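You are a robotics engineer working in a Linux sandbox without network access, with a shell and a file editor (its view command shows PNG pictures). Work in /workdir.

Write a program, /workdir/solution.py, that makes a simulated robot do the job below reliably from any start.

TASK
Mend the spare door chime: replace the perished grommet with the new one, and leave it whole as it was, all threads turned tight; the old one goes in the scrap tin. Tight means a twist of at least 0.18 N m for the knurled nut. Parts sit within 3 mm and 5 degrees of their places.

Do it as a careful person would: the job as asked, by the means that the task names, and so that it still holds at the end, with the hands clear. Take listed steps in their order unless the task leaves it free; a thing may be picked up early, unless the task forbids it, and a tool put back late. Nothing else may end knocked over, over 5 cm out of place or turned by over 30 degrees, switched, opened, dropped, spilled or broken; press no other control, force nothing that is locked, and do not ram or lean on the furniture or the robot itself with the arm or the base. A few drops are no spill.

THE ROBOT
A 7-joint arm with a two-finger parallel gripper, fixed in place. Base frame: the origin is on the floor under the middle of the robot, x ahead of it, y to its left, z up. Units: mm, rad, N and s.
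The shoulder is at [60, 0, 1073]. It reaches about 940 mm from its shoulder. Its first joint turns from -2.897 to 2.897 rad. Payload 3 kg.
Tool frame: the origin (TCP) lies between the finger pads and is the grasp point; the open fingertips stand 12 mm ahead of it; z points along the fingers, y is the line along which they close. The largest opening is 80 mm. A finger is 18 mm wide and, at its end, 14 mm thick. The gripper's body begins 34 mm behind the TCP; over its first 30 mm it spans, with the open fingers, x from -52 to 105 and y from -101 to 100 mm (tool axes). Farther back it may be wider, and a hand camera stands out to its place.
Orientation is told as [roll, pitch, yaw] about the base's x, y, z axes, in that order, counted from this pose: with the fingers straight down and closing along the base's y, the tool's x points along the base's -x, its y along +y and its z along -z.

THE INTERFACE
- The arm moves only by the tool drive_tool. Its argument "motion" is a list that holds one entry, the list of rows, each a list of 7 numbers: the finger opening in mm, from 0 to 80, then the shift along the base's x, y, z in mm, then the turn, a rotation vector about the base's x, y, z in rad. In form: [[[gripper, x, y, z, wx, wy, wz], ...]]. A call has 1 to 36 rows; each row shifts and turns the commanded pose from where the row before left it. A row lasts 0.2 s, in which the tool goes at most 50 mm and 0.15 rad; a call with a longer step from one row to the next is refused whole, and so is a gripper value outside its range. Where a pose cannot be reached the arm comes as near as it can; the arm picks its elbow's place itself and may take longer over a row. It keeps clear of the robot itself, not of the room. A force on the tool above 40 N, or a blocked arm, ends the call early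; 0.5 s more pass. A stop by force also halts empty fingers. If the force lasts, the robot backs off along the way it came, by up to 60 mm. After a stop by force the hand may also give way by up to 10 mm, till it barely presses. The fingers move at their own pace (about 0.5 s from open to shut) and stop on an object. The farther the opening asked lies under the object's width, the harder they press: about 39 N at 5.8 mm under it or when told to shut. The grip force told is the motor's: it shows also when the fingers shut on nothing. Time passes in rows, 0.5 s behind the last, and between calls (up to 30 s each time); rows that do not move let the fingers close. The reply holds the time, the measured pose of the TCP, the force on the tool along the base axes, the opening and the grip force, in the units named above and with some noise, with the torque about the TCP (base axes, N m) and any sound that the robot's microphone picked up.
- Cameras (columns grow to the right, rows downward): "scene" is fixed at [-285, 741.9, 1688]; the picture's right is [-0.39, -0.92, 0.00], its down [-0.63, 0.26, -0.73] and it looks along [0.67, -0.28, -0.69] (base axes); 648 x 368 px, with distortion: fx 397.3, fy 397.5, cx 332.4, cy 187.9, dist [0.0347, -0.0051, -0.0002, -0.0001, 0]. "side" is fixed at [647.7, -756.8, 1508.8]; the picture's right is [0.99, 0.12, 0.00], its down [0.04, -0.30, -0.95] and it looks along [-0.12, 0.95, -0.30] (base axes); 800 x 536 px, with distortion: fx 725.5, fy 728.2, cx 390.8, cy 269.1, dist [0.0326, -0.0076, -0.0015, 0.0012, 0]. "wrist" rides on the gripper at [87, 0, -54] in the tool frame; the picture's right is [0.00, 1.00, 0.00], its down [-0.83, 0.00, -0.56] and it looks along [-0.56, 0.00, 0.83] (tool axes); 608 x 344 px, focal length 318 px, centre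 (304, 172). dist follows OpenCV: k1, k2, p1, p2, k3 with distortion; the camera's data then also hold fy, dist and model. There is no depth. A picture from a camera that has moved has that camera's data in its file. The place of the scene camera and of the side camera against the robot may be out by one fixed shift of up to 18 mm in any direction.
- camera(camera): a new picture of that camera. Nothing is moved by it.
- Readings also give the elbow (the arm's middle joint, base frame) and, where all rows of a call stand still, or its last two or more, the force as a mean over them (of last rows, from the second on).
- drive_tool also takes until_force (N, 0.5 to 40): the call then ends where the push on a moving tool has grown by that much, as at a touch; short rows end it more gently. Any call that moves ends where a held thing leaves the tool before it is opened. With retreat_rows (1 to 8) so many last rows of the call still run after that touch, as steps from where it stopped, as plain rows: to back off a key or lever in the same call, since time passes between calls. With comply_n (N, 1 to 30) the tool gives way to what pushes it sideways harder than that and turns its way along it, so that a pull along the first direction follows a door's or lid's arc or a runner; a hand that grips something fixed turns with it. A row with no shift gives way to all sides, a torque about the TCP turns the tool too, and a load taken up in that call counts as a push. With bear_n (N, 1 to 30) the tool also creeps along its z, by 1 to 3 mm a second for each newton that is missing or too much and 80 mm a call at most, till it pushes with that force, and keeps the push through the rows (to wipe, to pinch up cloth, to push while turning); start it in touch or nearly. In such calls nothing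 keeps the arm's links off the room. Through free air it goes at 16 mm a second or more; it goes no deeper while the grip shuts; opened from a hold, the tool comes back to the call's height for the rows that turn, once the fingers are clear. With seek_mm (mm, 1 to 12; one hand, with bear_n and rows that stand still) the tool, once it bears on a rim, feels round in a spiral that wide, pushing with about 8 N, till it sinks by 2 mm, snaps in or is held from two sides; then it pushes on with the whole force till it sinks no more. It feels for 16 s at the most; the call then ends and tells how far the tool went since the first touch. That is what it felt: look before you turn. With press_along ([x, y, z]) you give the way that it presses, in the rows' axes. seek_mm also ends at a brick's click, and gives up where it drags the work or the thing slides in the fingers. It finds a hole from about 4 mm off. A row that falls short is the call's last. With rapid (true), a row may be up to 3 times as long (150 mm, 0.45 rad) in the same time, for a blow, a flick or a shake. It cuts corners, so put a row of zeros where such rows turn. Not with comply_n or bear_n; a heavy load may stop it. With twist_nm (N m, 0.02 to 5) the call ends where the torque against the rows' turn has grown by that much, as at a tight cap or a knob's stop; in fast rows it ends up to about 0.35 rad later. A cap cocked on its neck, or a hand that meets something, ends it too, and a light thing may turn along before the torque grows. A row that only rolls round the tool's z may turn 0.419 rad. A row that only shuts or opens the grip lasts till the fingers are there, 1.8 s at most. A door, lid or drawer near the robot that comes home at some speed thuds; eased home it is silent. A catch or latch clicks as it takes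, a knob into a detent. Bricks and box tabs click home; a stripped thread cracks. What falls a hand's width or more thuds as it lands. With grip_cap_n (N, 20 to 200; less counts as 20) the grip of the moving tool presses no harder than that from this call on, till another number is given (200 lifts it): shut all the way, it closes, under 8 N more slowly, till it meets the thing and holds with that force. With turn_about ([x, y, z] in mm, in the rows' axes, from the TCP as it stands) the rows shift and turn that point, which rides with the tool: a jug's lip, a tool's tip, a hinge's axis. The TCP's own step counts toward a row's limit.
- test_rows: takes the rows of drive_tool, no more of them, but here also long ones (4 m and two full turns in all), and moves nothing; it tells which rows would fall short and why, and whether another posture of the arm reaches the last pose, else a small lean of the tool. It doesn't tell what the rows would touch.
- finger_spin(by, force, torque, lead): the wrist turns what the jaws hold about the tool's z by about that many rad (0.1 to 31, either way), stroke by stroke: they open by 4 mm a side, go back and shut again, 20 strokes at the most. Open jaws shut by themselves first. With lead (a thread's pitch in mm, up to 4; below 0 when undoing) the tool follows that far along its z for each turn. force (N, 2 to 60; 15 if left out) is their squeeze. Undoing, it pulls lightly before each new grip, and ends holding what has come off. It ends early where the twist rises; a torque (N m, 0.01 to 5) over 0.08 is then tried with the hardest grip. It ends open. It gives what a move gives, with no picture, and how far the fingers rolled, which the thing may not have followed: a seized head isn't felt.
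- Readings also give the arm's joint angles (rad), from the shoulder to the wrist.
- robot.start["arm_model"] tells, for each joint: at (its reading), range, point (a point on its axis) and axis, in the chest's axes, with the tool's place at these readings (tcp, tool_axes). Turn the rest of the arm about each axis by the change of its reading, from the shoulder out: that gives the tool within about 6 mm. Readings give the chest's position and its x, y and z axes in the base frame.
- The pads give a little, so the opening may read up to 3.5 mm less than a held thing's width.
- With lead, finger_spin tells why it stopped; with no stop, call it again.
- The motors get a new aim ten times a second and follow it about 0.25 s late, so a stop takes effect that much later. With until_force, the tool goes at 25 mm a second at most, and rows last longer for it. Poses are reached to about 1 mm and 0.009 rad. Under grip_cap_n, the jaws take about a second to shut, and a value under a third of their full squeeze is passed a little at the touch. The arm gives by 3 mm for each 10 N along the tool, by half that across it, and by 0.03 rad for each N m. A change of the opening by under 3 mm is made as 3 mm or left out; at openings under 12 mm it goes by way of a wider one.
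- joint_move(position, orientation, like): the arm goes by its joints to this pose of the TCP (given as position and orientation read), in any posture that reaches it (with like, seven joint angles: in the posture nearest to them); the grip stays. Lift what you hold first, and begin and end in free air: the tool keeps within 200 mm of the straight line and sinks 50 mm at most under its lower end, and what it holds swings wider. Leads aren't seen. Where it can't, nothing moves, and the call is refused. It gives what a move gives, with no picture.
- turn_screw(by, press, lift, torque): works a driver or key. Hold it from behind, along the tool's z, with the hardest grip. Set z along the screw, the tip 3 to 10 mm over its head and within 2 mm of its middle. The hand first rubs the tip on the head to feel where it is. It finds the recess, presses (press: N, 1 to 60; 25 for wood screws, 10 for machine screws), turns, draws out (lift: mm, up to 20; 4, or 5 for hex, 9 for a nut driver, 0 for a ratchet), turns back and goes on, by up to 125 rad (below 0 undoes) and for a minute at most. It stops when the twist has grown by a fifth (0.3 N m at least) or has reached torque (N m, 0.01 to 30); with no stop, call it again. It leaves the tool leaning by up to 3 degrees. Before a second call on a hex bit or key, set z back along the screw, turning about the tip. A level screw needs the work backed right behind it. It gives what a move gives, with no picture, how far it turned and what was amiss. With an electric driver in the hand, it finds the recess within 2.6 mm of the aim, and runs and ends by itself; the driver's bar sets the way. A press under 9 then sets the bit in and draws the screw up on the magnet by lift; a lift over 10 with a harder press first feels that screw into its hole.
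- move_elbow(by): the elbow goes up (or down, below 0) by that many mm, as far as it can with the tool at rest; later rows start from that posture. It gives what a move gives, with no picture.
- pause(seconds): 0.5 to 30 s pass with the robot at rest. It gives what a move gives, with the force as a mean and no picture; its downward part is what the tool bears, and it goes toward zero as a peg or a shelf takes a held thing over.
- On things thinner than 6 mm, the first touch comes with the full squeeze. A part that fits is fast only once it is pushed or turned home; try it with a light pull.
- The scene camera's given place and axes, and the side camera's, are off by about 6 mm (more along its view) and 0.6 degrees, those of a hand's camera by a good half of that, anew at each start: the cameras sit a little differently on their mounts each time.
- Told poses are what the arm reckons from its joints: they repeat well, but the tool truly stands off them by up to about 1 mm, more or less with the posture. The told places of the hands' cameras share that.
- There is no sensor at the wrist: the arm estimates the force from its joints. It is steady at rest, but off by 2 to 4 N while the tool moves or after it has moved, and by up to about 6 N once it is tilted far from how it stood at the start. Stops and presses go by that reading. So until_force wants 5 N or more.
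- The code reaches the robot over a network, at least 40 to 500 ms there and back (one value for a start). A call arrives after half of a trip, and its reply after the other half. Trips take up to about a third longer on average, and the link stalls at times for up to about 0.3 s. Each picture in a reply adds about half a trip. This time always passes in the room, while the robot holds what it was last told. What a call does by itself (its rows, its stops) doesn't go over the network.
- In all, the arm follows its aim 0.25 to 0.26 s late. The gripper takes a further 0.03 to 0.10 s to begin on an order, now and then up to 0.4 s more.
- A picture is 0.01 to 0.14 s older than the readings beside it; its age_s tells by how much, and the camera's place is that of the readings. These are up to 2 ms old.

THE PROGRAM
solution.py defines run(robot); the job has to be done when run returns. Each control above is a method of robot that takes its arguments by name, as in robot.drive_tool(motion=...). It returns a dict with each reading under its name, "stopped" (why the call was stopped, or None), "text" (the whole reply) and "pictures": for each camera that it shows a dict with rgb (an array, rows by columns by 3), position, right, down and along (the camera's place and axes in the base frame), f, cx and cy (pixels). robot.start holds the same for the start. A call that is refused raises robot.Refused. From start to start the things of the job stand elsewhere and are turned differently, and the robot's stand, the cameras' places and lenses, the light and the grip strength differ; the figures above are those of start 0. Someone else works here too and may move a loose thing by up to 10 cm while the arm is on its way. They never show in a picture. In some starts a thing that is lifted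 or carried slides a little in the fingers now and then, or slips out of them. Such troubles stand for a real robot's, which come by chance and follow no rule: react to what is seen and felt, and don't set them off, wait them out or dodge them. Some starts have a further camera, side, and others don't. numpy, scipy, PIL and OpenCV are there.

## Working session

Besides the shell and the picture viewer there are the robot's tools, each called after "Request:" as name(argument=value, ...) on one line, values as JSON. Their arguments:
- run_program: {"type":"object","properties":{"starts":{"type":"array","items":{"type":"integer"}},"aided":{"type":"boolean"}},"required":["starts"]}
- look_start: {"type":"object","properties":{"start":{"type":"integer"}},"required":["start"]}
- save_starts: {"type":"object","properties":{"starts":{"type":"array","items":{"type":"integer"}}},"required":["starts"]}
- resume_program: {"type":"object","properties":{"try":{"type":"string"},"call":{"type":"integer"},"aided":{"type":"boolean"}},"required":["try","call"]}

Start 0 reads:
clock: 0.0
position: [34.0, 391.9, 1178.8]
orientation: [0.0, -0.002, 0.004]
ft_force: [-0.1, 0.0, 0.0]
wrist_torque: [-0.01, -0.02, 0.0]
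width: 80.0
finger_force: 0.0
joint angles: [1.103, -0.59, 0.421, 2.309, 0.232, 1.386, 1.414]
elbow: [-21.2, -85.9, 1378.0]
chest position: [0.0, 0.0, 1073.1]
chest axes: [[1.0, 0.0, 0.0], [0.0, 1.0, 0.0], [0.0, 0.0, 1.0]]
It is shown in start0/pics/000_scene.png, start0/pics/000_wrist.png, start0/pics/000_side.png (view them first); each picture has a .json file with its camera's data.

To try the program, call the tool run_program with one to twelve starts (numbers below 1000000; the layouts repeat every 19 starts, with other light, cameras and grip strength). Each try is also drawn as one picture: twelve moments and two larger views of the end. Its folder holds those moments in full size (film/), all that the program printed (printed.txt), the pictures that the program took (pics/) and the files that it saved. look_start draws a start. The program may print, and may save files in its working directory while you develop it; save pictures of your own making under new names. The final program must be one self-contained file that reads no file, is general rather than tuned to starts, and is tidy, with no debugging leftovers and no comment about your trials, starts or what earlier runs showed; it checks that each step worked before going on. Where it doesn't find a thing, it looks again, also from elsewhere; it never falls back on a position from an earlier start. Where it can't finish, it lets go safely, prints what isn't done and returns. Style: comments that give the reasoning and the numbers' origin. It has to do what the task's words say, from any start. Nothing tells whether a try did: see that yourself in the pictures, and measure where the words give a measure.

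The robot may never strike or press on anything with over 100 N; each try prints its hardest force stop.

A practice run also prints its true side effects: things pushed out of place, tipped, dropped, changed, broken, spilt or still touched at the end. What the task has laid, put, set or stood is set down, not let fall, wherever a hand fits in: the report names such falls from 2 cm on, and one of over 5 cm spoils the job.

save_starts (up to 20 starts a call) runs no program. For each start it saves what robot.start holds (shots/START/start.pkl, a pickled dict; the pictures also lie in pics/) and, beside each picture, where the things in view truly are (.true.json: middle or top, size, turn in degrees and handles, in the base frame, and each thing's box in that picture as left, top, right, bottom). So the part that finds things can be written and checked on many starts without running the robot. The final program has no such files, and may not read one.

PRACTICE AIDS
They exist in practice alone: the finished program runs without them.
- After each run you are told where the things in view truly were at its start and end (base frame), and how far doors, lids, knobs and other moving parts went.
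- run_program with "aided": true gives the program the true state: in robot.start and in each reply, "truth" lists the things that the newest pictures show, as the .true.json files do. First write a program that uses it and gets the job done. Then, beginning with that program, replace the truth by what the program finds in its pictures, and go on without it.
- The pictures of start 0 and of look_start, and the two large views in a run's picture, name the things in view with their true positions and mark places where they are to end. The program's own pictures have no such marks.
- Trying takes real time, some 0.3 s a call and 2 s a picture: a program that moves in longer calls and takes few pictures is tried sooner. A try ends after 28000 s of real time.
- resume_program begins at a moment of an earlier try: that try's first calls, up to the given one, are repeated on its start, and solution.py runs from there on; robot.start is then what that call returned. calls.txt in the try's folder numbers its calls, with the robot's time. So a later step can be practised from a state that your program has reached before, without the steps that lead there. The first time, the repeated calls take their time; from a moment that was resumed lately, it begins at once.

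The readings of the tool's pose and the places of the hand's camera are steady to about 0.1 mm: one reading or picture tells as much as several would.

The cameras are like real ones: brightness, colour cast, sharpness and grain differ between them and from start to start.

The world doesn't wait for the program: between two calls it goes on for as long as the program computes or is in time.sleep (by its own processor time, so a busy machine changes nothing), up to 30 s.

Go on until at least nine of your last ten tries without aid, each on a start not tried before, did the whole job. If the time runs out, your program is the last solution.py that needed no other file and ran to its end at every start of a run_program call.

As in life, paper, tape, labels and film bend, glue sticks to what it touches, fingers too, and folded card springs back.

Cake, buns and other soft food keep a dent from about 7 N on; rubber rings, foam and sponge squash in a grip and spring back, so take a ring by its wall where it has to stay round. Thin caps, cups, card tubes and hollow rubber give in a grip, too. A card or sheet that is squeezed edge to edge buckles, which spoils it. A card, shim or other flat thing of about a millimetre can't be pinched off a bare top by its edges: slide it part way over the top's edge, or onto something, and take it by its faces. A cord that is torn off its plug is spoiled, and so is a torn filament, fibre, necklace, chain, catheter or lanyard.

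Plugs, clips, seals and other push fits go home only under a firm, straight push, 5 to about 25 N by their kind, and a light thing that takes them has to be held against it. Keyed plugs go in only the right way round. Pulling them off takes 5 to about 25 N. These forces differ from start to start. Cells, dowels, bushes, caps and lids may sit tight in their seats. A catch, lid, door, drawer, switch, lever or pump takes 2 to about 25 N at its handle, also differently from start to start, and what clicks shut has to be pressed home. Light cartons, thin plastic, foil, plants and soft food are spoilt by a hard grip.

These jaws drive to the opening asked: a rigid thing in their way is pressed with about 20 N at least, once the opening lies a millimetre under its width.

```bash
cd /workdir; ls -laR . | head -50; for f in start0/pics/*.json; do echo $f; cat $f; echo; done; nproc; python3 -V; free -g
```

```text
.:
total 16
drwxr-xr-x  4 agent agent 4096 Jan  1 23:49 .
drwxr-xr-x 22 root  root  4096 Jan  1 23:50 ..
drwxr-xr-x  2 agent agent 4096 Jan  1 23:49 pics
drwxr-xr-x  3 agent agent 4096 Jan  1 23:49 start0

./pics:
total 8
drwxr-xr-x 2 agent agent 4096 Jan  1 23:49 .
drwxr-xr-x 4 agent agent 4096 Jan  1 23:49 ..

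./start0:
total 12
drwxr-xr-x 3 agent agent 4096 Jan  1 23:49 .
drwxr-xr-x 4 agent agent 4096 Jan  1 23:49 ..
drwxr-xr-x 2 agent agent 4096 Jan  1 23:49 pics

./start0/pics:
total 1232
drwxr-xr-x 2 agent agent   4096 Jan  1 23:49 .
drwxr-xr-x 3 agent agent   4096 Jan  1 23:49 ..
-rw-r--r-- 1 agent agent    278 Jan  1  1970 000_scene.json
-rw-r--r-- 1 agent agent 334212 Jan  1  1970 000_scene.png
-rw-r--r-- 1 agent agent    275 Jan  1  1970 000_side.json
-rw-r--r-- 1 agent agent 603762 Jan  1  1970 000_side.png
-rw-r--r-- 1 agent agent    193 Jan  1  1970 000_wrist.json
-rw-r--r-- 1 agent agent 296548 Jan  1  1970 000_wrist.png
start0/pics/000_scene.json
{"position": [-285.0, 741.9, 1688.0], "right": [-0.3857, -0.9226, 0.0], "down": [-0.6326, 0.2644, -0.7279], "along": [0.6716, -0.2807, -0.6857], "f": 397.3, "cx": 332.4, "cy": 187.9, "fy": 397.5, "dist": [0.0347, -0.0051, -0.0002, -0.0001, 0], "model": "radial", "age_s": 0.105}
start0/pics/000_side.json
{"position": [647.7, -756.8, 1508.8], "right": [0.9926, 0.1211, 0.0], "down": [0.0362, -0.2963, -0.9544], "along": [-0.1156, 0.9474, -0.2985], "f": 725.5, "cx": 390.8, "cy": 269.1, "fy": 728.2, "dist": [0.0326, -0.0076, -0.0015, 0.0012, 0], "model": "radial", "age_s": 0.104}
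start0/pics/000_wrist.json
{"position": [-52.3, 390.6, 1231.9], "right": [-0.0026, 1.0, -0.0006], "down": [0.8258, 0.0025, 0.5639], "along": [0.5639, 0.001, -0.8258], "f": 318.5, "cx": 304.0, "cy": 172.0, "age_s": 0.097}
2
Python 3.13.15
               total        used        free      shared  buff/cache   available
Mem:               3           0           3           0           0           3
Swap:              0           0           0
```

View /workdir/start0/pics/000_scene.png

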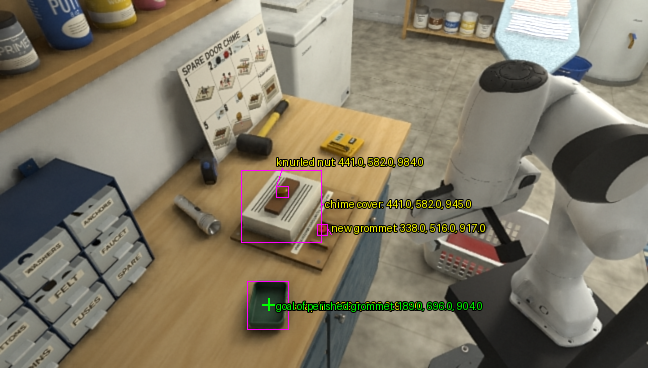

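View /workdir/start0/pics/000_wrist.png

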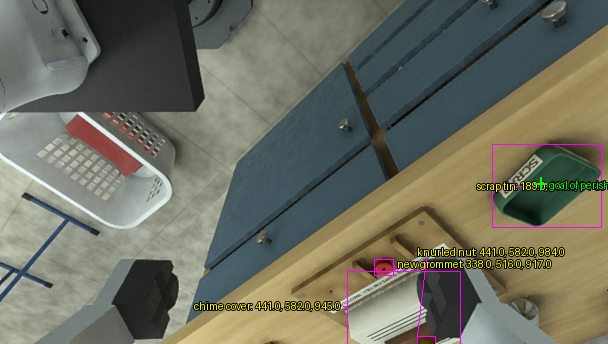

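View /workdir/start0/pics/000_side.png

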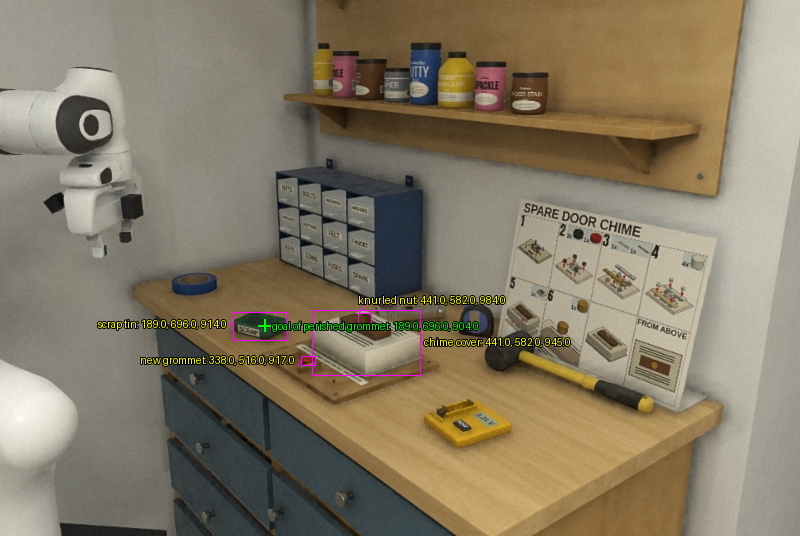

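Request:
save_starts(starts=[0,1,2,3,4,5,6,7,8,9,10,11,12,13,14,15,16,17,18])

```text
shots/0: start.pkl, pics/000_scene.true.json, pics/000_wrist.true.json, pics/000_side.true.json
shots/1: start.pkl, pics/000_scene.true.json, pics/000_wrist.true.json, pics/000_side.true.json
shots/2: start.pkl, pics/000_scene.true.json, pics/000_wrist.true.json, pics/000_side.true.json
shots/3: start.pkl, pics/000_scene.true.json, pics/000_wrist.true.json, pics/000_side.true.json
shots/4: start.pkl, pics/000_scene.true.json, pics/000_wrist.true.json, pics/000_side.true.json
shots/5: start.pkl, pics/000_scene.true.json, pics/000_wrist.true.json, pics/000_side.true.json
shots/6: start.pkl, pics/000_scene.true.json, pics/000_wrist.true.json, pics/000_side.true.json
shots/7: start.pkl, pics/000_scene.true.json, pics/000_wrist.true.json, pics/000_side.true.json
shots/8: start.pkl, pics/000_scene.true.json, pics/000_wrist.true.json, pics/000_side.true.json
shots/9: start.pkl, pics/000_scene.true.json, pics/000_wrist.true.json, pics/000_side.true.json
shots/10: start.pkl, pics/000_scene.true.json, pics/000_wrist.true.json, pics/000_side.true.json
shots/11: start.pkl, pics/000_scene.true.json, pics/000_wrist.true.json, pics/000_side.true.json
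shots/12: start.pkl, pics/000_scene.true.json, pics/000_wrist.true.json, pics/000_side.true.json
shots/13: start.pkl, pics/000_scene.true.json, pics/000_wrist.true.json, pics/000_side.true.json
shots/14: start.pkl, pics/000_scene.true.json, pics/000_wrist.true.json, pics/000_side.true.json
shots/15: start.pkl, pics/000_scene.true.json, pics/000_wrist.true.json, pics/000_side.true.json
shots/16: start.pkl, pics/000_scene.true.json, pics/000_wrist.true.json, pics/000_side.true.json
shots/17: start.pkl, pics/000_scene.true.json, pics/000_wrist.true.json, pics/000_side.true.json
shots/18: start.pkl, pics/000_scene.true.json, pics/000_wrist.true.json, pics/000_side.true.json
```

```bash
cd /workdir; python3 -c "
from PIL import Image
im=Image.open('start0/pics/000_side.png').crop((480,180,740,430)).resize((1300,1250),Image.LANCZOS);im.save('/tmp/a.png')"
```

```text
(no output)
```

View /tmp/a.png

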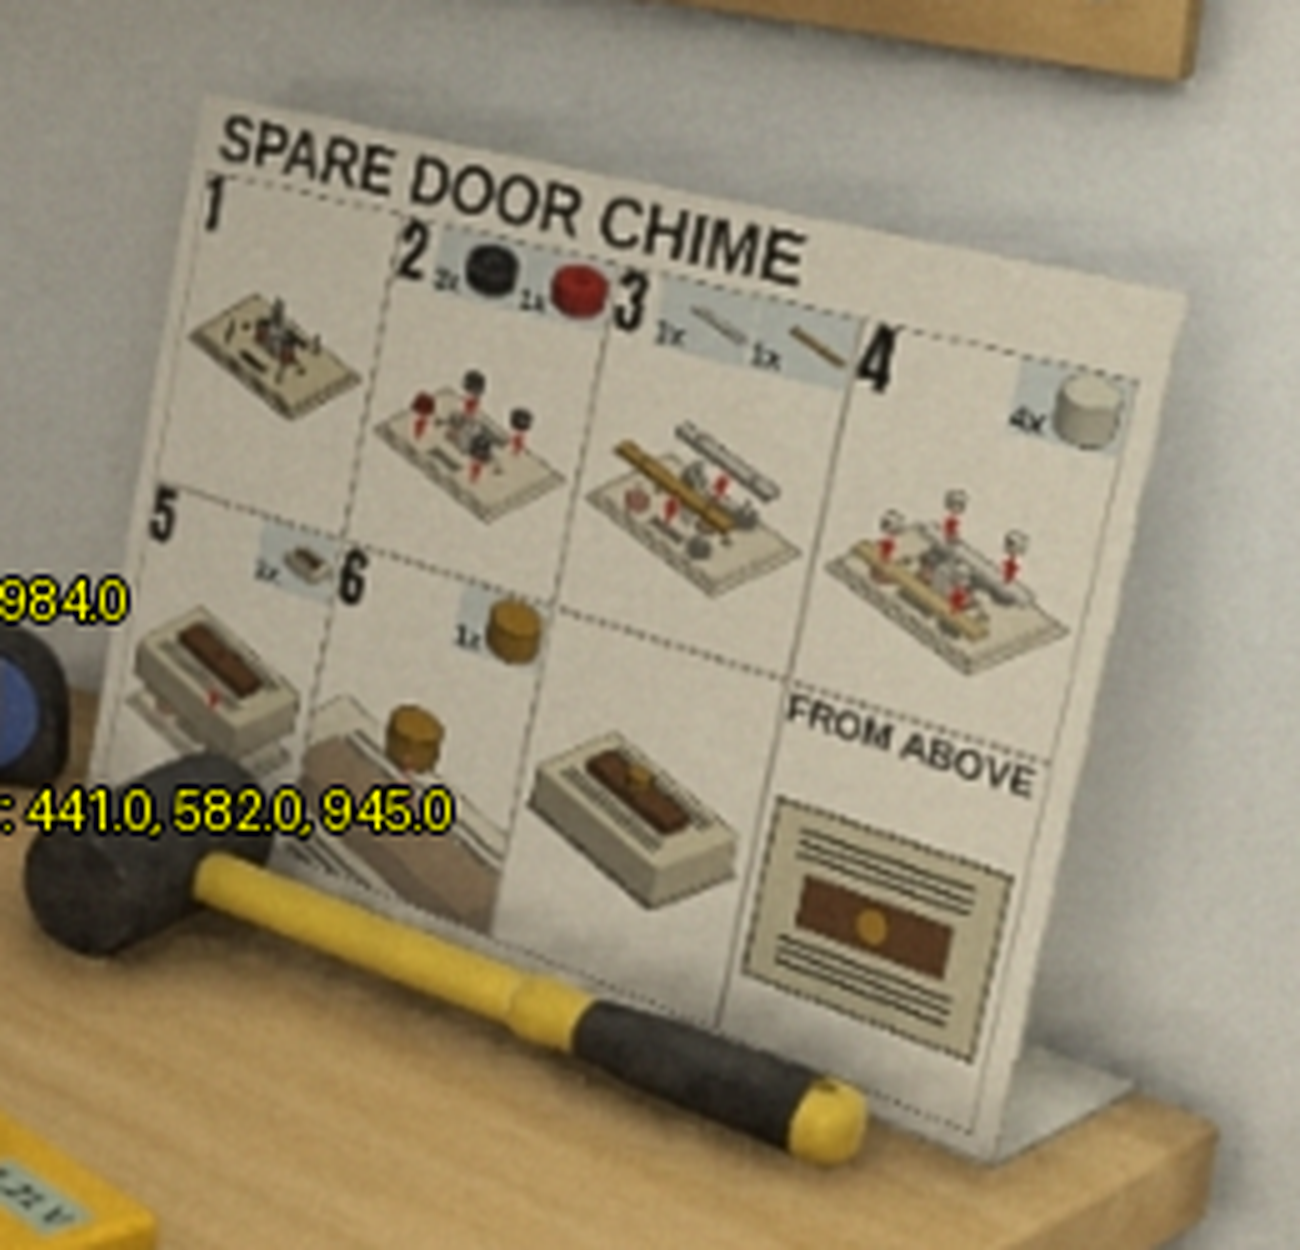

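```bash
cd /workdir; ls shots/0 shots/0/pics; for f in shots/0/pics/*.true.json; do echo $f; cat $f; echo; done; python3 -c "
import pickle
d=pickle.load(open('shots/0/start.pkl','rb'))
for k,v in d.items():
    if k!='pictures': print(k, v)
    else:
        for c,p in v.items(): print(c, {a:(b if a!='rgb' else b.shape) for a,b in p.items()})
"
```

```text
shots/0:
pics
start.pkl

shots/0/pics:
000_scene.json
000_scene.png
000_scene.true.json
000_side.json
000_side.png
000_side.true.json
000_wrist.json
000_wrist.png
000_wrist.true.json
shots/0/pics/000_scene.true.json
{"time_s": 0.0, "things": [{"name": "new grommet", "centre": [338.0, 516.0, 917.0], "size": [26.0, 26.0, 11.0], "yaw": 113.0, "tilt": 0, "foot_top_z": [912.0, 923.0], "box": [317, 224, 327, 235]}, {"name": "chime cover", "centre": [441.0, 582.0, 945.0], "size": [184.0, 134.0, 60.0], "yaw": -45.0, "tilt": 0, "foot_top_z": [915.0, 975.0], "box": [241, 170, 321, 242]}, {"name": "knurled nut", "centre": [441.0, 582.0, 984.0], "size": [26.0, 26.0, 17.0], "yaw": -45.0, "tilt": 0, "foot_top_z": [975.0, 992.0], "box": [276, 186, 288, 197]}, {"name": "chime scrap", "top": [189.0, 696.0, 904.0], "size": [94.0, 69.0], "yaw": -24.0}, {"name": "scrap tin", "centre": [189.0, 696.0, 914.0], "size": [100.0, 75.0, 28.0], "yaw": -24.0, "tilt": 0, "foot_top_z": [900.0, 928.0], "box": [247, 281, 288, 329]}]}
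shots/0/pics/000_side.true.json
{"time_s": 0.0, "things": [{"name": "new grommet", "centre": [338.0, 516.0, 917.0], "size": [26.0, 26.0, 11.0], "yaw": 113.0, "tilt": 0, "foot_top_z": [912.0, 923.0], "box": [301, 356, 315, 365]}, {"name": "chime cover", "centre": [441.0, 582.0, 945.0], "size": [184.0, 134.0, 60.0], "yaw": -45.0, "tilt": 0, "foot_top_z": [915.0, 975.0], "box": [312, 310, 420, 375]}, {"name": "knurled nut", "centre": [441.0, 582.0, 984.0], "size": [26.0, 26.0, 17.0], "yaw": -45.0, "tilt": 0, "foot_top_z": [975.0, 992.0], "box": [358, 313, 371, 326]}, {"name": "chime scrap", "top": [189.0, 696.0, 904.0], "size": [94.0, 69.0], "yaw": -24.0}, {"name": "scrap tin", "centre": [189.0, 696.0, 914.0], "size": [100.0, 75.0, 28.0], "yaw": -24.0, "tilt": 0, "foot_top_z": [900.0, 928.0], "box": [233, 312, 287, 340]}]}
shots/0/pics/000_wrist.true.json
{"time_s": 0.0, "things": [{"name": "new grommet", "centre": [338.0, 516.0, 917.0], "size": [26.0, 26.0, 11.0], "yaw": 113.0, "tilt": 0, "foot_top_z": [912.0, 923.0], "box": [374, 259, 393, 275]}, {"name": "chime cover", "centre": [441.0, 582.0, 945.0], "size": [184.0, 134.0, 60.0], "yaw": -45.0, "tilt": 0, "foot_top_z": [915.0, 975.0], "box": [347, 271, 460, 344]}, {"name": "knurled nut", "centre": [441.0, 582.0, 984.0], "size": [26.0, 26.0, 17.0], "yaw": -45.0, "tilt": 0, "foot_top_z": [975.0, 992.0], "box": [417, 336, 435, 344]}, {"name": "chime scrap", "top": [189.0, 696.0, 904.0], "size": [94.0, 69.0], "yaw": -24.0}, {"name": "scrap tin", "centre": [189.0, 696.0, 914.0], "size": [100.0, 75.0, 28.0], "yaw": -24.0, "tilt": 0, "foot_top_z": [900.0, 928.0], "box": [492, 144, 601, 227]}]}
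stopped None
text clock: 0.0
position: [34.0, 391.9, 1178.8]
orientation: [0.0, -0.002, 0.004]
ft_force: [-0.1, 0.0, 0.0]
wrist_torque: [-0.01, -0.02, 0.0]
width: 80.0
finger_force: 0.0
joint angles: [1.103, -0.59, 0.421, 2.309, 0.232, 1.386, 1.414]
elbow: [-21.2, -85.9, 1378.0]
chest position: [0.0, 0.0, 1073.1]
chest axes: [[1.0, 0.0, 0.0], [0.0, 1.0, 0.0], [0.0, 0.0, 1.0]]
clock 0.0
position [34.0, 391.9, 1178.8]
orientation [0.0, -0.002, 0.004]
ft_force [-0.1, 0.0, 0.0]
wrist_torque [-0.01, -0.02, 0.0]
width 80.0
finger_force 0.0
joint angles [1.103, -0.59, 0.421, 2.309, 0.232, 1.386, 1.414]
elbow [-21.2, -85.9, 1378.0]
chest position [0.0, 0.0, 1073.1]
chest axes [[1.0, 0.0, 0.0], [0.0, 1.0, 0.0], [0.0, 0.0, 1.0]]
scene {'position': array([-285. ,  741.9, 1688. ]), 'right': array([-0.3857, -0.9226,  0.    ]), 'down': array([-0.6326,  0.2644, -0.7279]), 'along': array([ 0.6716, -0.2807, -0.6857]), 'f': 397.3, 'cx': 332.4, 'cy': 187.9, 'fy': 397.5, 'dist': array([ 0.0347, -0.0051, -0.0002, -0.0001,  0.    ]), 'model': 'radial', 'age_s': 0.105, 'rgb': (368, 648, 3)}
wrist {'position': array([ -52.3,  390.6, 1231.9]), 'right': array([-2.6e-03,  1.0e+00, -6.0e-04]), 'down': array([0.8258, 0.0025, 0.5639]), 'along': array([ 0.5639,  0.001 , -0.8258]), 'f': 318.5, 'cx': 304.0, 'cy': 172.0, 'age_s': 0.097, 'rgb': (344, 608, 3)}
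side {'position': array([ 647.7, -756.8, 1508.8]), 'right': array([0.9926, 0.1211, 0.    ]), 'down': array([ 0.0362, -0.2963, -0.9544]), 'along': array([-0.1156,  0.9474, -0.2985]), 'f': 725.5, 'cx': 390.8, 'cy': 269.1, 'fy': 728.2, 'dist': array([ 0.0326, -0.0076, -0.0015,  0.0012,  0.    ]), 'model': 'radial', 'age_s': 0.104, 'rgb': (536, 800, 3)}
arm_model {'at': [1.10392, -0.5894, 0.4215, 2.3082, 0.23178, 1.38544, 1.41407], 'range': [[-2.86234, 2.86234], [-1.72788, 1.72788], [-2.86234, 2.86234], [0.10472, 3.03687], [-2.86234, 2.86234], [-0.57596, 3.12414], [-3.64774, 2.07694]], 'point': [[60.0, 0.0, 0.0], [60.0, 0.0, 0.0], [-19.1, -156.8, 262.7], [-21.0, -85.8, 304.5], [20.2, 304.7, 312.9], [20.2, 304.7, 312.9], [33.8, 391.8, 206.0]], 'axis': [[0.0, 0.0, 1.0], [-0.893, 0.4501, 0.0], [-0.2502, -0.4963, 0.8313], [-0.9679, 0.1071, -0.2274], [0.1506, 0.9714, -0.1836], [-0.9882, 0.1529, -0.0016], [0.0017, 0.0005, -1.0]], 'slides': [False, False, False, False, False, False, False], 'tcp': [34.0, 391.8, 106.0], 'tool_axes': [[-1.0, -0.0031, -0.0017], [-0.0031, 1.0, 0.0005], [0.0017, 0.0005, -1.0]]}
```

```bash
cd /workdir; python3 -c "
from PIL import Image, ImageDraw
import glob,os
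for part,rng in enumerate([range(0,9),range(9,19)]):
    W=Image.new('RGB',(648*3,368*4))
    for i,s in enumerate(rng):
        im=Image.open(f'shots/{s}/pics/000_scene.png').convert('RGB'); print(s,im.size, os.listdir(f'shots/{s}/pics'))
        ImageDraw.Draw(im).text((5,5),str(s),fill=(255,0,0))
        W.paste(im,((i%3)*648,(i//3)*368))
    W.save(f'/tmp/m{part}.png')
"
```

```text
0 (648, 368) ['000_wrist.true.json', '000_scene.png', '000_side.true.json', '000_wrist.json', '000_scene.json', '000_scene.true.json', '000_wrist.png', '000_side.json', '000_side.png']
1 (648, 368) ['000_wrist.true.json', '000_scene.png', '000_side.true.json', '000_wrist.json', '000_scene.json', '000_scene.true.json', '000_wrist.png', '000_side.json', '000_side.png']
2 (648, 368) ['000_wrist.true.json', '000_scene.png', '000_side.true.json', '000_wrist.json', '000_scene.json', '000_scene.true.json', '000_wrist.png', '000_side.json', '000_side.png']
3 (648, 368) ['000_wrist.true.json', '000_scene.png', '000_side.true.json', '000_wrist.json', '000_scene.json', '000_scene.true.json', '000_wrist.png', '000_side.json', '000_side.png']
4 (648, 368) ['000_wrist.true.json', '000_scene.png', '000_side.true.json', '000_wrist.json', '000_scene.json', '000_scene.true.json', '000_wrist.png', '000_side.json', '000_side.png']
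5 (648, 368) ['000_wrist.true.json', '000_scene.png', '000_side.true.json', '000_wrist.json', '000_scene.json', '000_scene.true.json', '000_wrist.png', '000_side.json', '000_side.png']
6 (648, 368) ['000_wrist.true.json', '000_scene.png', '000_side.true.json', '000_wrist.json', '000_scene.json', '000_scene.true.json', '000_wrist.png', '000_side.json', '000_side.png']
7 (648, 368) ['000_wrist.true.json', '000_scene.png', '000_side.true.json', '000_wrist.json', '000_scene.json', '000_scene.true.json', '000_wrist.png', '000_side.json', '000_side.png']
8 (648, 368) ['000_wrist.true.json', '000_scene.png', '000_side.true.json', '000_wrist.json', '000_scene.json', '000_scene.true.json', '000_wrist.png', '000_side.json', '000_side.png']
9 (648, 368) ['000_wrist.true.json', '000_scene.png', '000_side.true.json', '000_wrist.json', '000_scene.json', '000_scene.true.json', '000_wrist.png', '000_side.json', '000_side.png']
10 (648, 368) ['000_wrist.true.json', '000_scene.png', '000_side.true.json', '000_wrist.json', '000_scene.json', '000_scene.true.json', '000_wrist.png', '000_side.json', '000_side.png']
11 (648, 368) ['000_wrist.true.json', '000_scene.png', '000_side.true.json', '000_wrist.json', '000_scene.json', '000_scene.true.json', '000_wrist.png', '000_side.json', '000_side.png']
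12 (648, 368) ['000_wrist.true.json', '000_scene.png', '000_side.true.json', '000_wrist.json', '000_scene.json', '000_scene.true.json', '000_wrist.png', '000_side.json', '000_side.png']
13 (648, 368) ['000_wrist.true.json', '000_scene.png', '000_side.true.json', '000_wrist.json', '000_scene.json', '000_scene.true.json', '000_wrist.png', '000_side.json', '000_side.png']
14 (648, 368) ['000_wrist.true.json', '000_scene.png', '000_side.true.json', '000_wrist.json', '000_scene.json', '000_scene.true.json', '000_wrist.png', '000_side.json', '000_side.png']
15 (648, 368) ['000_wrist.true.json', '000_scene.png', '000_side.true.json', '000_wrist.json', '000_scene.json', '000_scene.true.json', '000_wrist.png', '000_side.json', '000_side.png']
16 (648, 368) ['000_wrist.true.json', '000_scene.png', '000_side.true.json', '000_wrist.json', '000_scene.json', '000_scene.true.json', '000_wrist.png', '000_side.json', '000_side.png']
17 (648, 368) ['000_wrist.true.json', '000_scene.png', '000_side.true.json', '000_wrist.json', '000_scene.json', '000_scene.true.json', '000_wrist.png', '000_side.json', '000_side.png']
18 (648, 368) ['000_wrist.true.json', '000_scene.png', '000_side.true.json', '000_wrist.json', '000_scene.json', '000_scene.true.json', '000_wrist.png', '000_side.json', '000_side.png']
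```

View /tmp/m0.png

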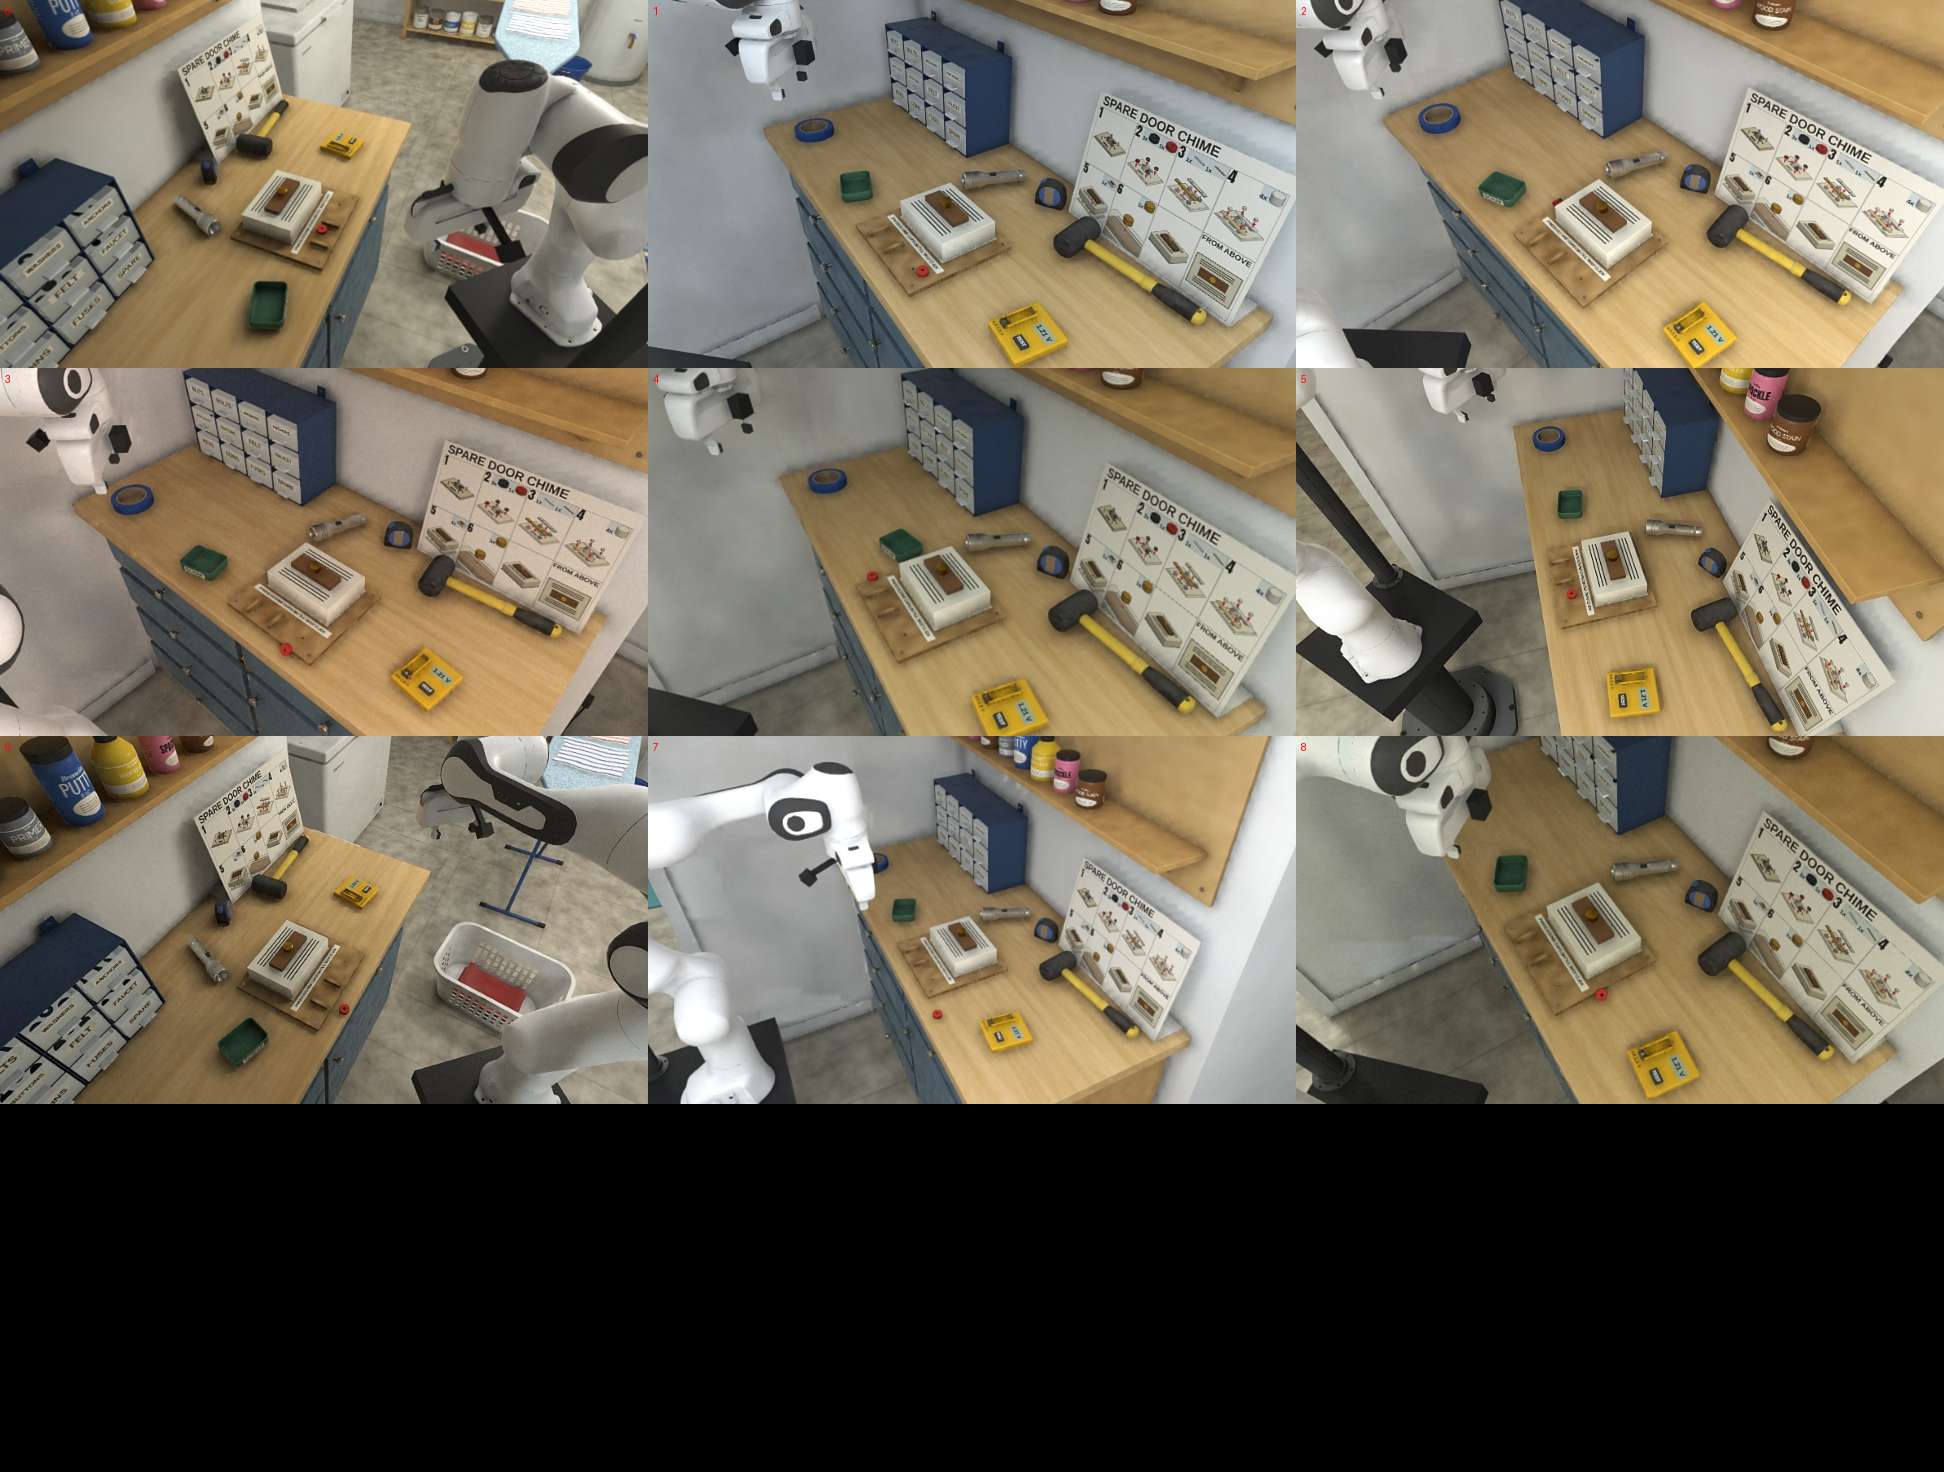

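View /tmp/m1.png

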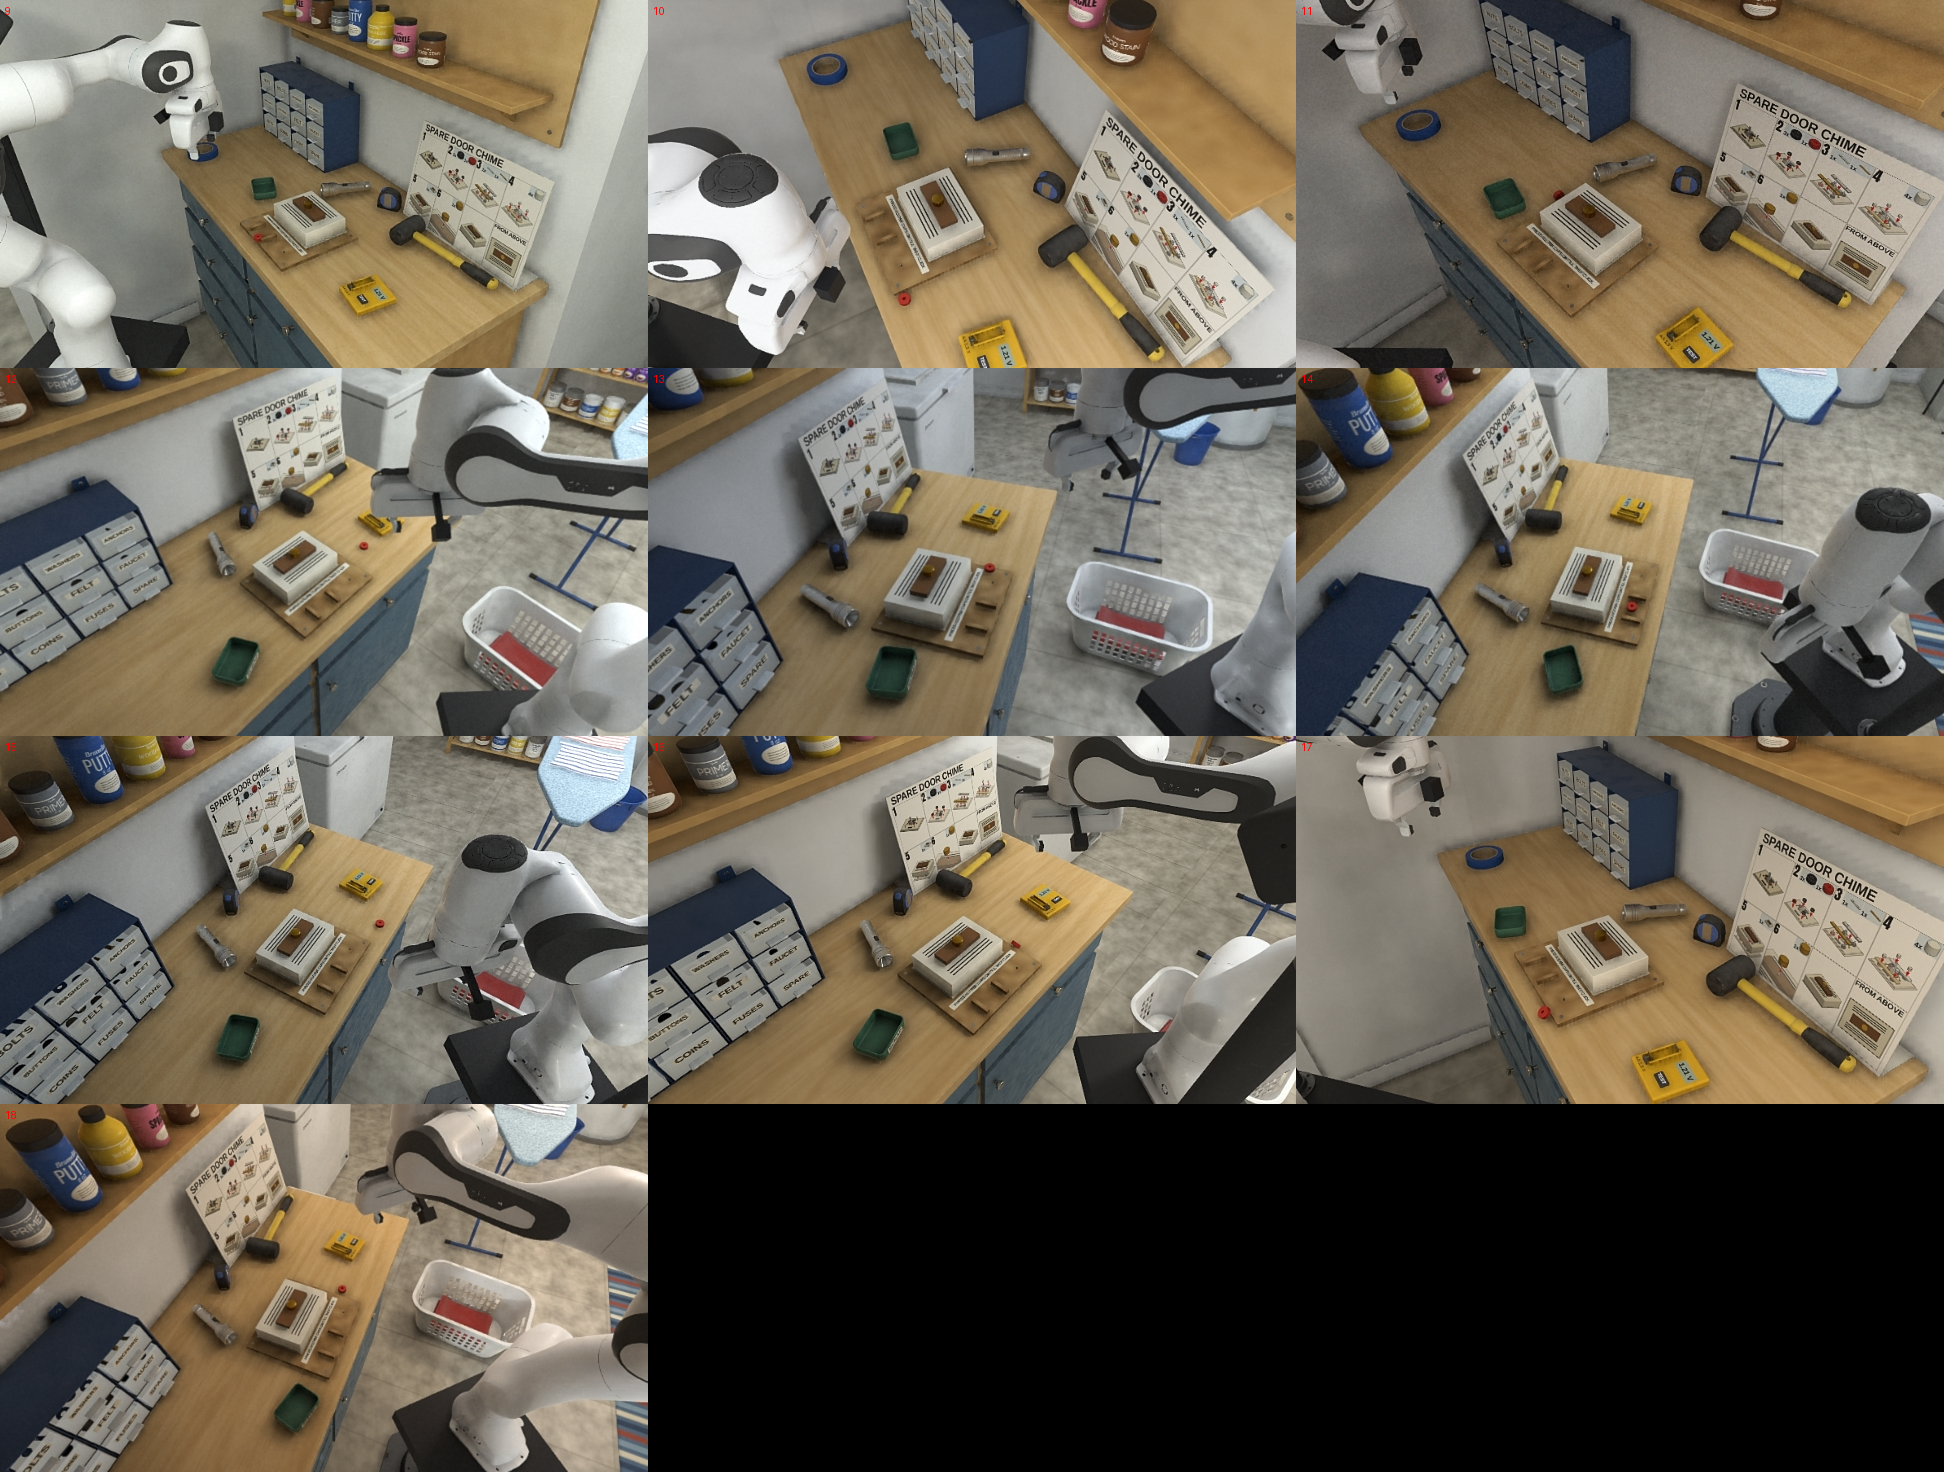

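```bash
cd /workdir; python3 -c "
import json,pickle,glob,numpy as np
for s in range(19):
    T={}
    for f in glob.glob(f'shots/{s}/pics/*.true.json'):
        for t in json.load(open(f))['things']: T[t['name']]=t
    d=pickle.load(open(f'shots/{s}/start.pkl','rb'))
    print(s,'pos',d['position'],d['orientation'],'chest',d['chest position'],'scene',d['pictures']['scene']['position'], list(d['pictures']))
    c=T['chime cover']; a=np.radians(c['yaw']); R=np.array([[np.cos(a),np.sin(a)],[-np.sin(a),np.cos(a)]])
    for n,t in T.items():
        if 'centre' in t: print('     ',n,t['centre'],t['size'],t['yaw'],t['foot_top_z'],np.round(R@(np.array(t['centre'][:2])-c['centre'][:2])))
"
```

```text
0 pos [34.0, 391.9, 1178.8] [0.0, -0.002, 0.004] chest [0.0, 0.0, 1073.1] scene [-285.   741.9 1688. ] ['scene', 'wrist', 'side']
      new grommet [338.0, 516.0, 917.0] [26.0, 26.0, 11.0] 113.0 [912.0, 923.0] [ -26. -120.]
      chime cover [441.0, 582.0, 945.0] [184.0, 134.0, 60.0] -45.0 [915.0, 975.0] [0. 0.]
      knurled nut [441.0, 582.0, 984.0] [26.0, 26.0, 17.0] -45.0 [975.0, 992.0] [0. 0.]
      scrap tin [189.0, 696.0, 914.0] [100.0, 75.0, 28.0] -24.0 [900.0, 928.0] [-259.  -98.]
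1 pos [217.0, 492.7, 1240.8] [0.0, 0.0, -0.002] chest [-0.0, 0.1, 1073.0] scene [ 744.6 -335.  1625.9] ['scene', 'wrist', 'side']
      new grommet [498.0, 360.0, 917.0] [26.0, 26.0, 11.0] 159.0 [912.0, 923.0] [  98. -116.]
      chime cover [511.0, 511.0, 945.0] [184.0, 134.0, 60.0] -45.0 [915.0, 975.0] [0. 0.]
      knurled nut [511.0, 511.0, 984.0] [26.0, 26.0, 17.0] -45.0 [975.0, 992.0] [0. 0.]
      scrap tin [248.0, 629.0, 914.0] [100.0, 75.0, 28.0] -64.0 [900.0, 928.0] [-269. -103.]
2 pos [38.2, 513.6, 1232.7] [0.0, 0.0, 0.0] chest [-0.1, 0.1, 1073.1] scene [ 559.1 -310.2 1814.5] ['scene', 'wrist', 'side']
      new grommet [357.0, 480.0, 912.0] [26.0, 26.0, 11.0] -133.0 [899.0, 926.0] [-137.  -31.]
      chime cover [476.0, 405.0, 945.0] [184.0, 134.0, 60.0] -45.0 [915.0, 975.0] [0. 0.]
      knurled nut [476.0, 405.0, 984.0] [26.0, 26.0, 17.0] -45.0 [975.0, 992.0] [0. 0.]
      scrap tin [215.0, 514.0, 914.0] [100.0, 75.0, 28.0] -25.0 [900.0, 928.0] [-262. -107.]
      masking tape [-30.0, 791.0, 912.0] [112.0, 112.0, 25.0] 135.0 [900.0, 925.0] [-631.  -85.]
3 pos [33.9, 472.0, 1264.4] [0.0, 0.0, 0.0] chest [-0.0, 0.0, 1073.0] scene [ 387.2 -308.7 1786.1] ['scene', 'wrist', 'side']
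      new grommet [333.0, 306.0, 913.0] [26.0, 26.0, 11.0] 153.0 [895.0, 930.0] [  69. -171.]
      chime cover [405.0, 476.0, 945.0] [184.0, 134.0, 60.0] -45.0 [915.0, 975.0] [0. 0.]
      knurled nut [405.0, 476.0, 984.0] [26.0, 26.0, 17.0] -45.0 [975.0, 992.0] [0. 0.]
      scrap tin [132.0, 581.0, 914.0] [100.0, 75.0, 28.0] -32.0 [900.0, 928.0] [-267. -119.]
4 pos [125.3, 458.5, 1266.3] [0.0, 0.0, 0.0] chest [-0.0, 0.1, 1073.0] scene [ 811.6 -274.2 1681.4] ['scene', 'wrist', 'side']
      new grommet [333.0, 516.0, 917.0] [26.0, 26.0, 11.0] -8.0 [912.0, 923.0] [-129. -122.]
      chime cover [511.0, 511.0, 945.0] [184.0, 134.0, 60.0] -45.0 [915.0, 975.0] [0. 0.]
      knurled nut [511.0, 511.0, 984.0] [26.0, 26.0, 17.0] -45.0 [975.0, 992.0] [0. 0.]
5 pos [145.4, 463.2, 1285.7] [0.0, 0.0, 0.0] chest [-0.1, -0.0, 1072.9] scene [ 889.6 -118.2 1845.5] ['scene', 'wrist', 'side']
      new grommet [456.0, 323.0, 917.0] [26.0, 26.0, 11.0] -148.0 [912.0, 923.0] [  45. -122.]
      chime cover [511.0, 441.0, 945.0] [184.0, 134.0, 60.0] -45.0 [915.0, 975.0] [0. 0.]
      knurled nut [511.0, 441.0, 984.0] [26.0, 26.0, 17.0] -45.0 [975.0, 992.0] [0. 0.]
      scrap tin [262.0, 593.0, 914.0] [100.0, 75.0, 28.0] -57.0 [900.0, 928.0] [-284.  -69.]
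6 pos [502.4, 57.1, 1246.5] [0.0, 0.0, 0.0] chest [0.0, 0.0, 1073.2] scene [-137.6  531.7 1814.5] ['scene', 'wrist', 'side']
      new grommet [305.0, 373.0, 905.0] [26.0, 26.0, 11.0] -72.0 [900.0, 911.0] [ -48. -194.]
      chime cover [476.0, 476.0, 945.0] [184.0, 134.0, 60.0] -45.0 [915.0, 975.0] [0. 0.]
      knurled nut [476.0, 476.0, 984.0] [26.0, 26.0, 17.0] -45.0 [975.0, 992.0] [0. 0.]Traceback (most recent call last):
  File "<string>", line 11, in <module>
    if 'centre' in t: print('     ',n,t['centre'],t['size'],t['yaw'],t['foot_top_z'],np.round(R@(np.array(t['centre'][:2])-c['centre'][:2])))
                                                  ~^^^^^^^^
KeyError: 'size'
```

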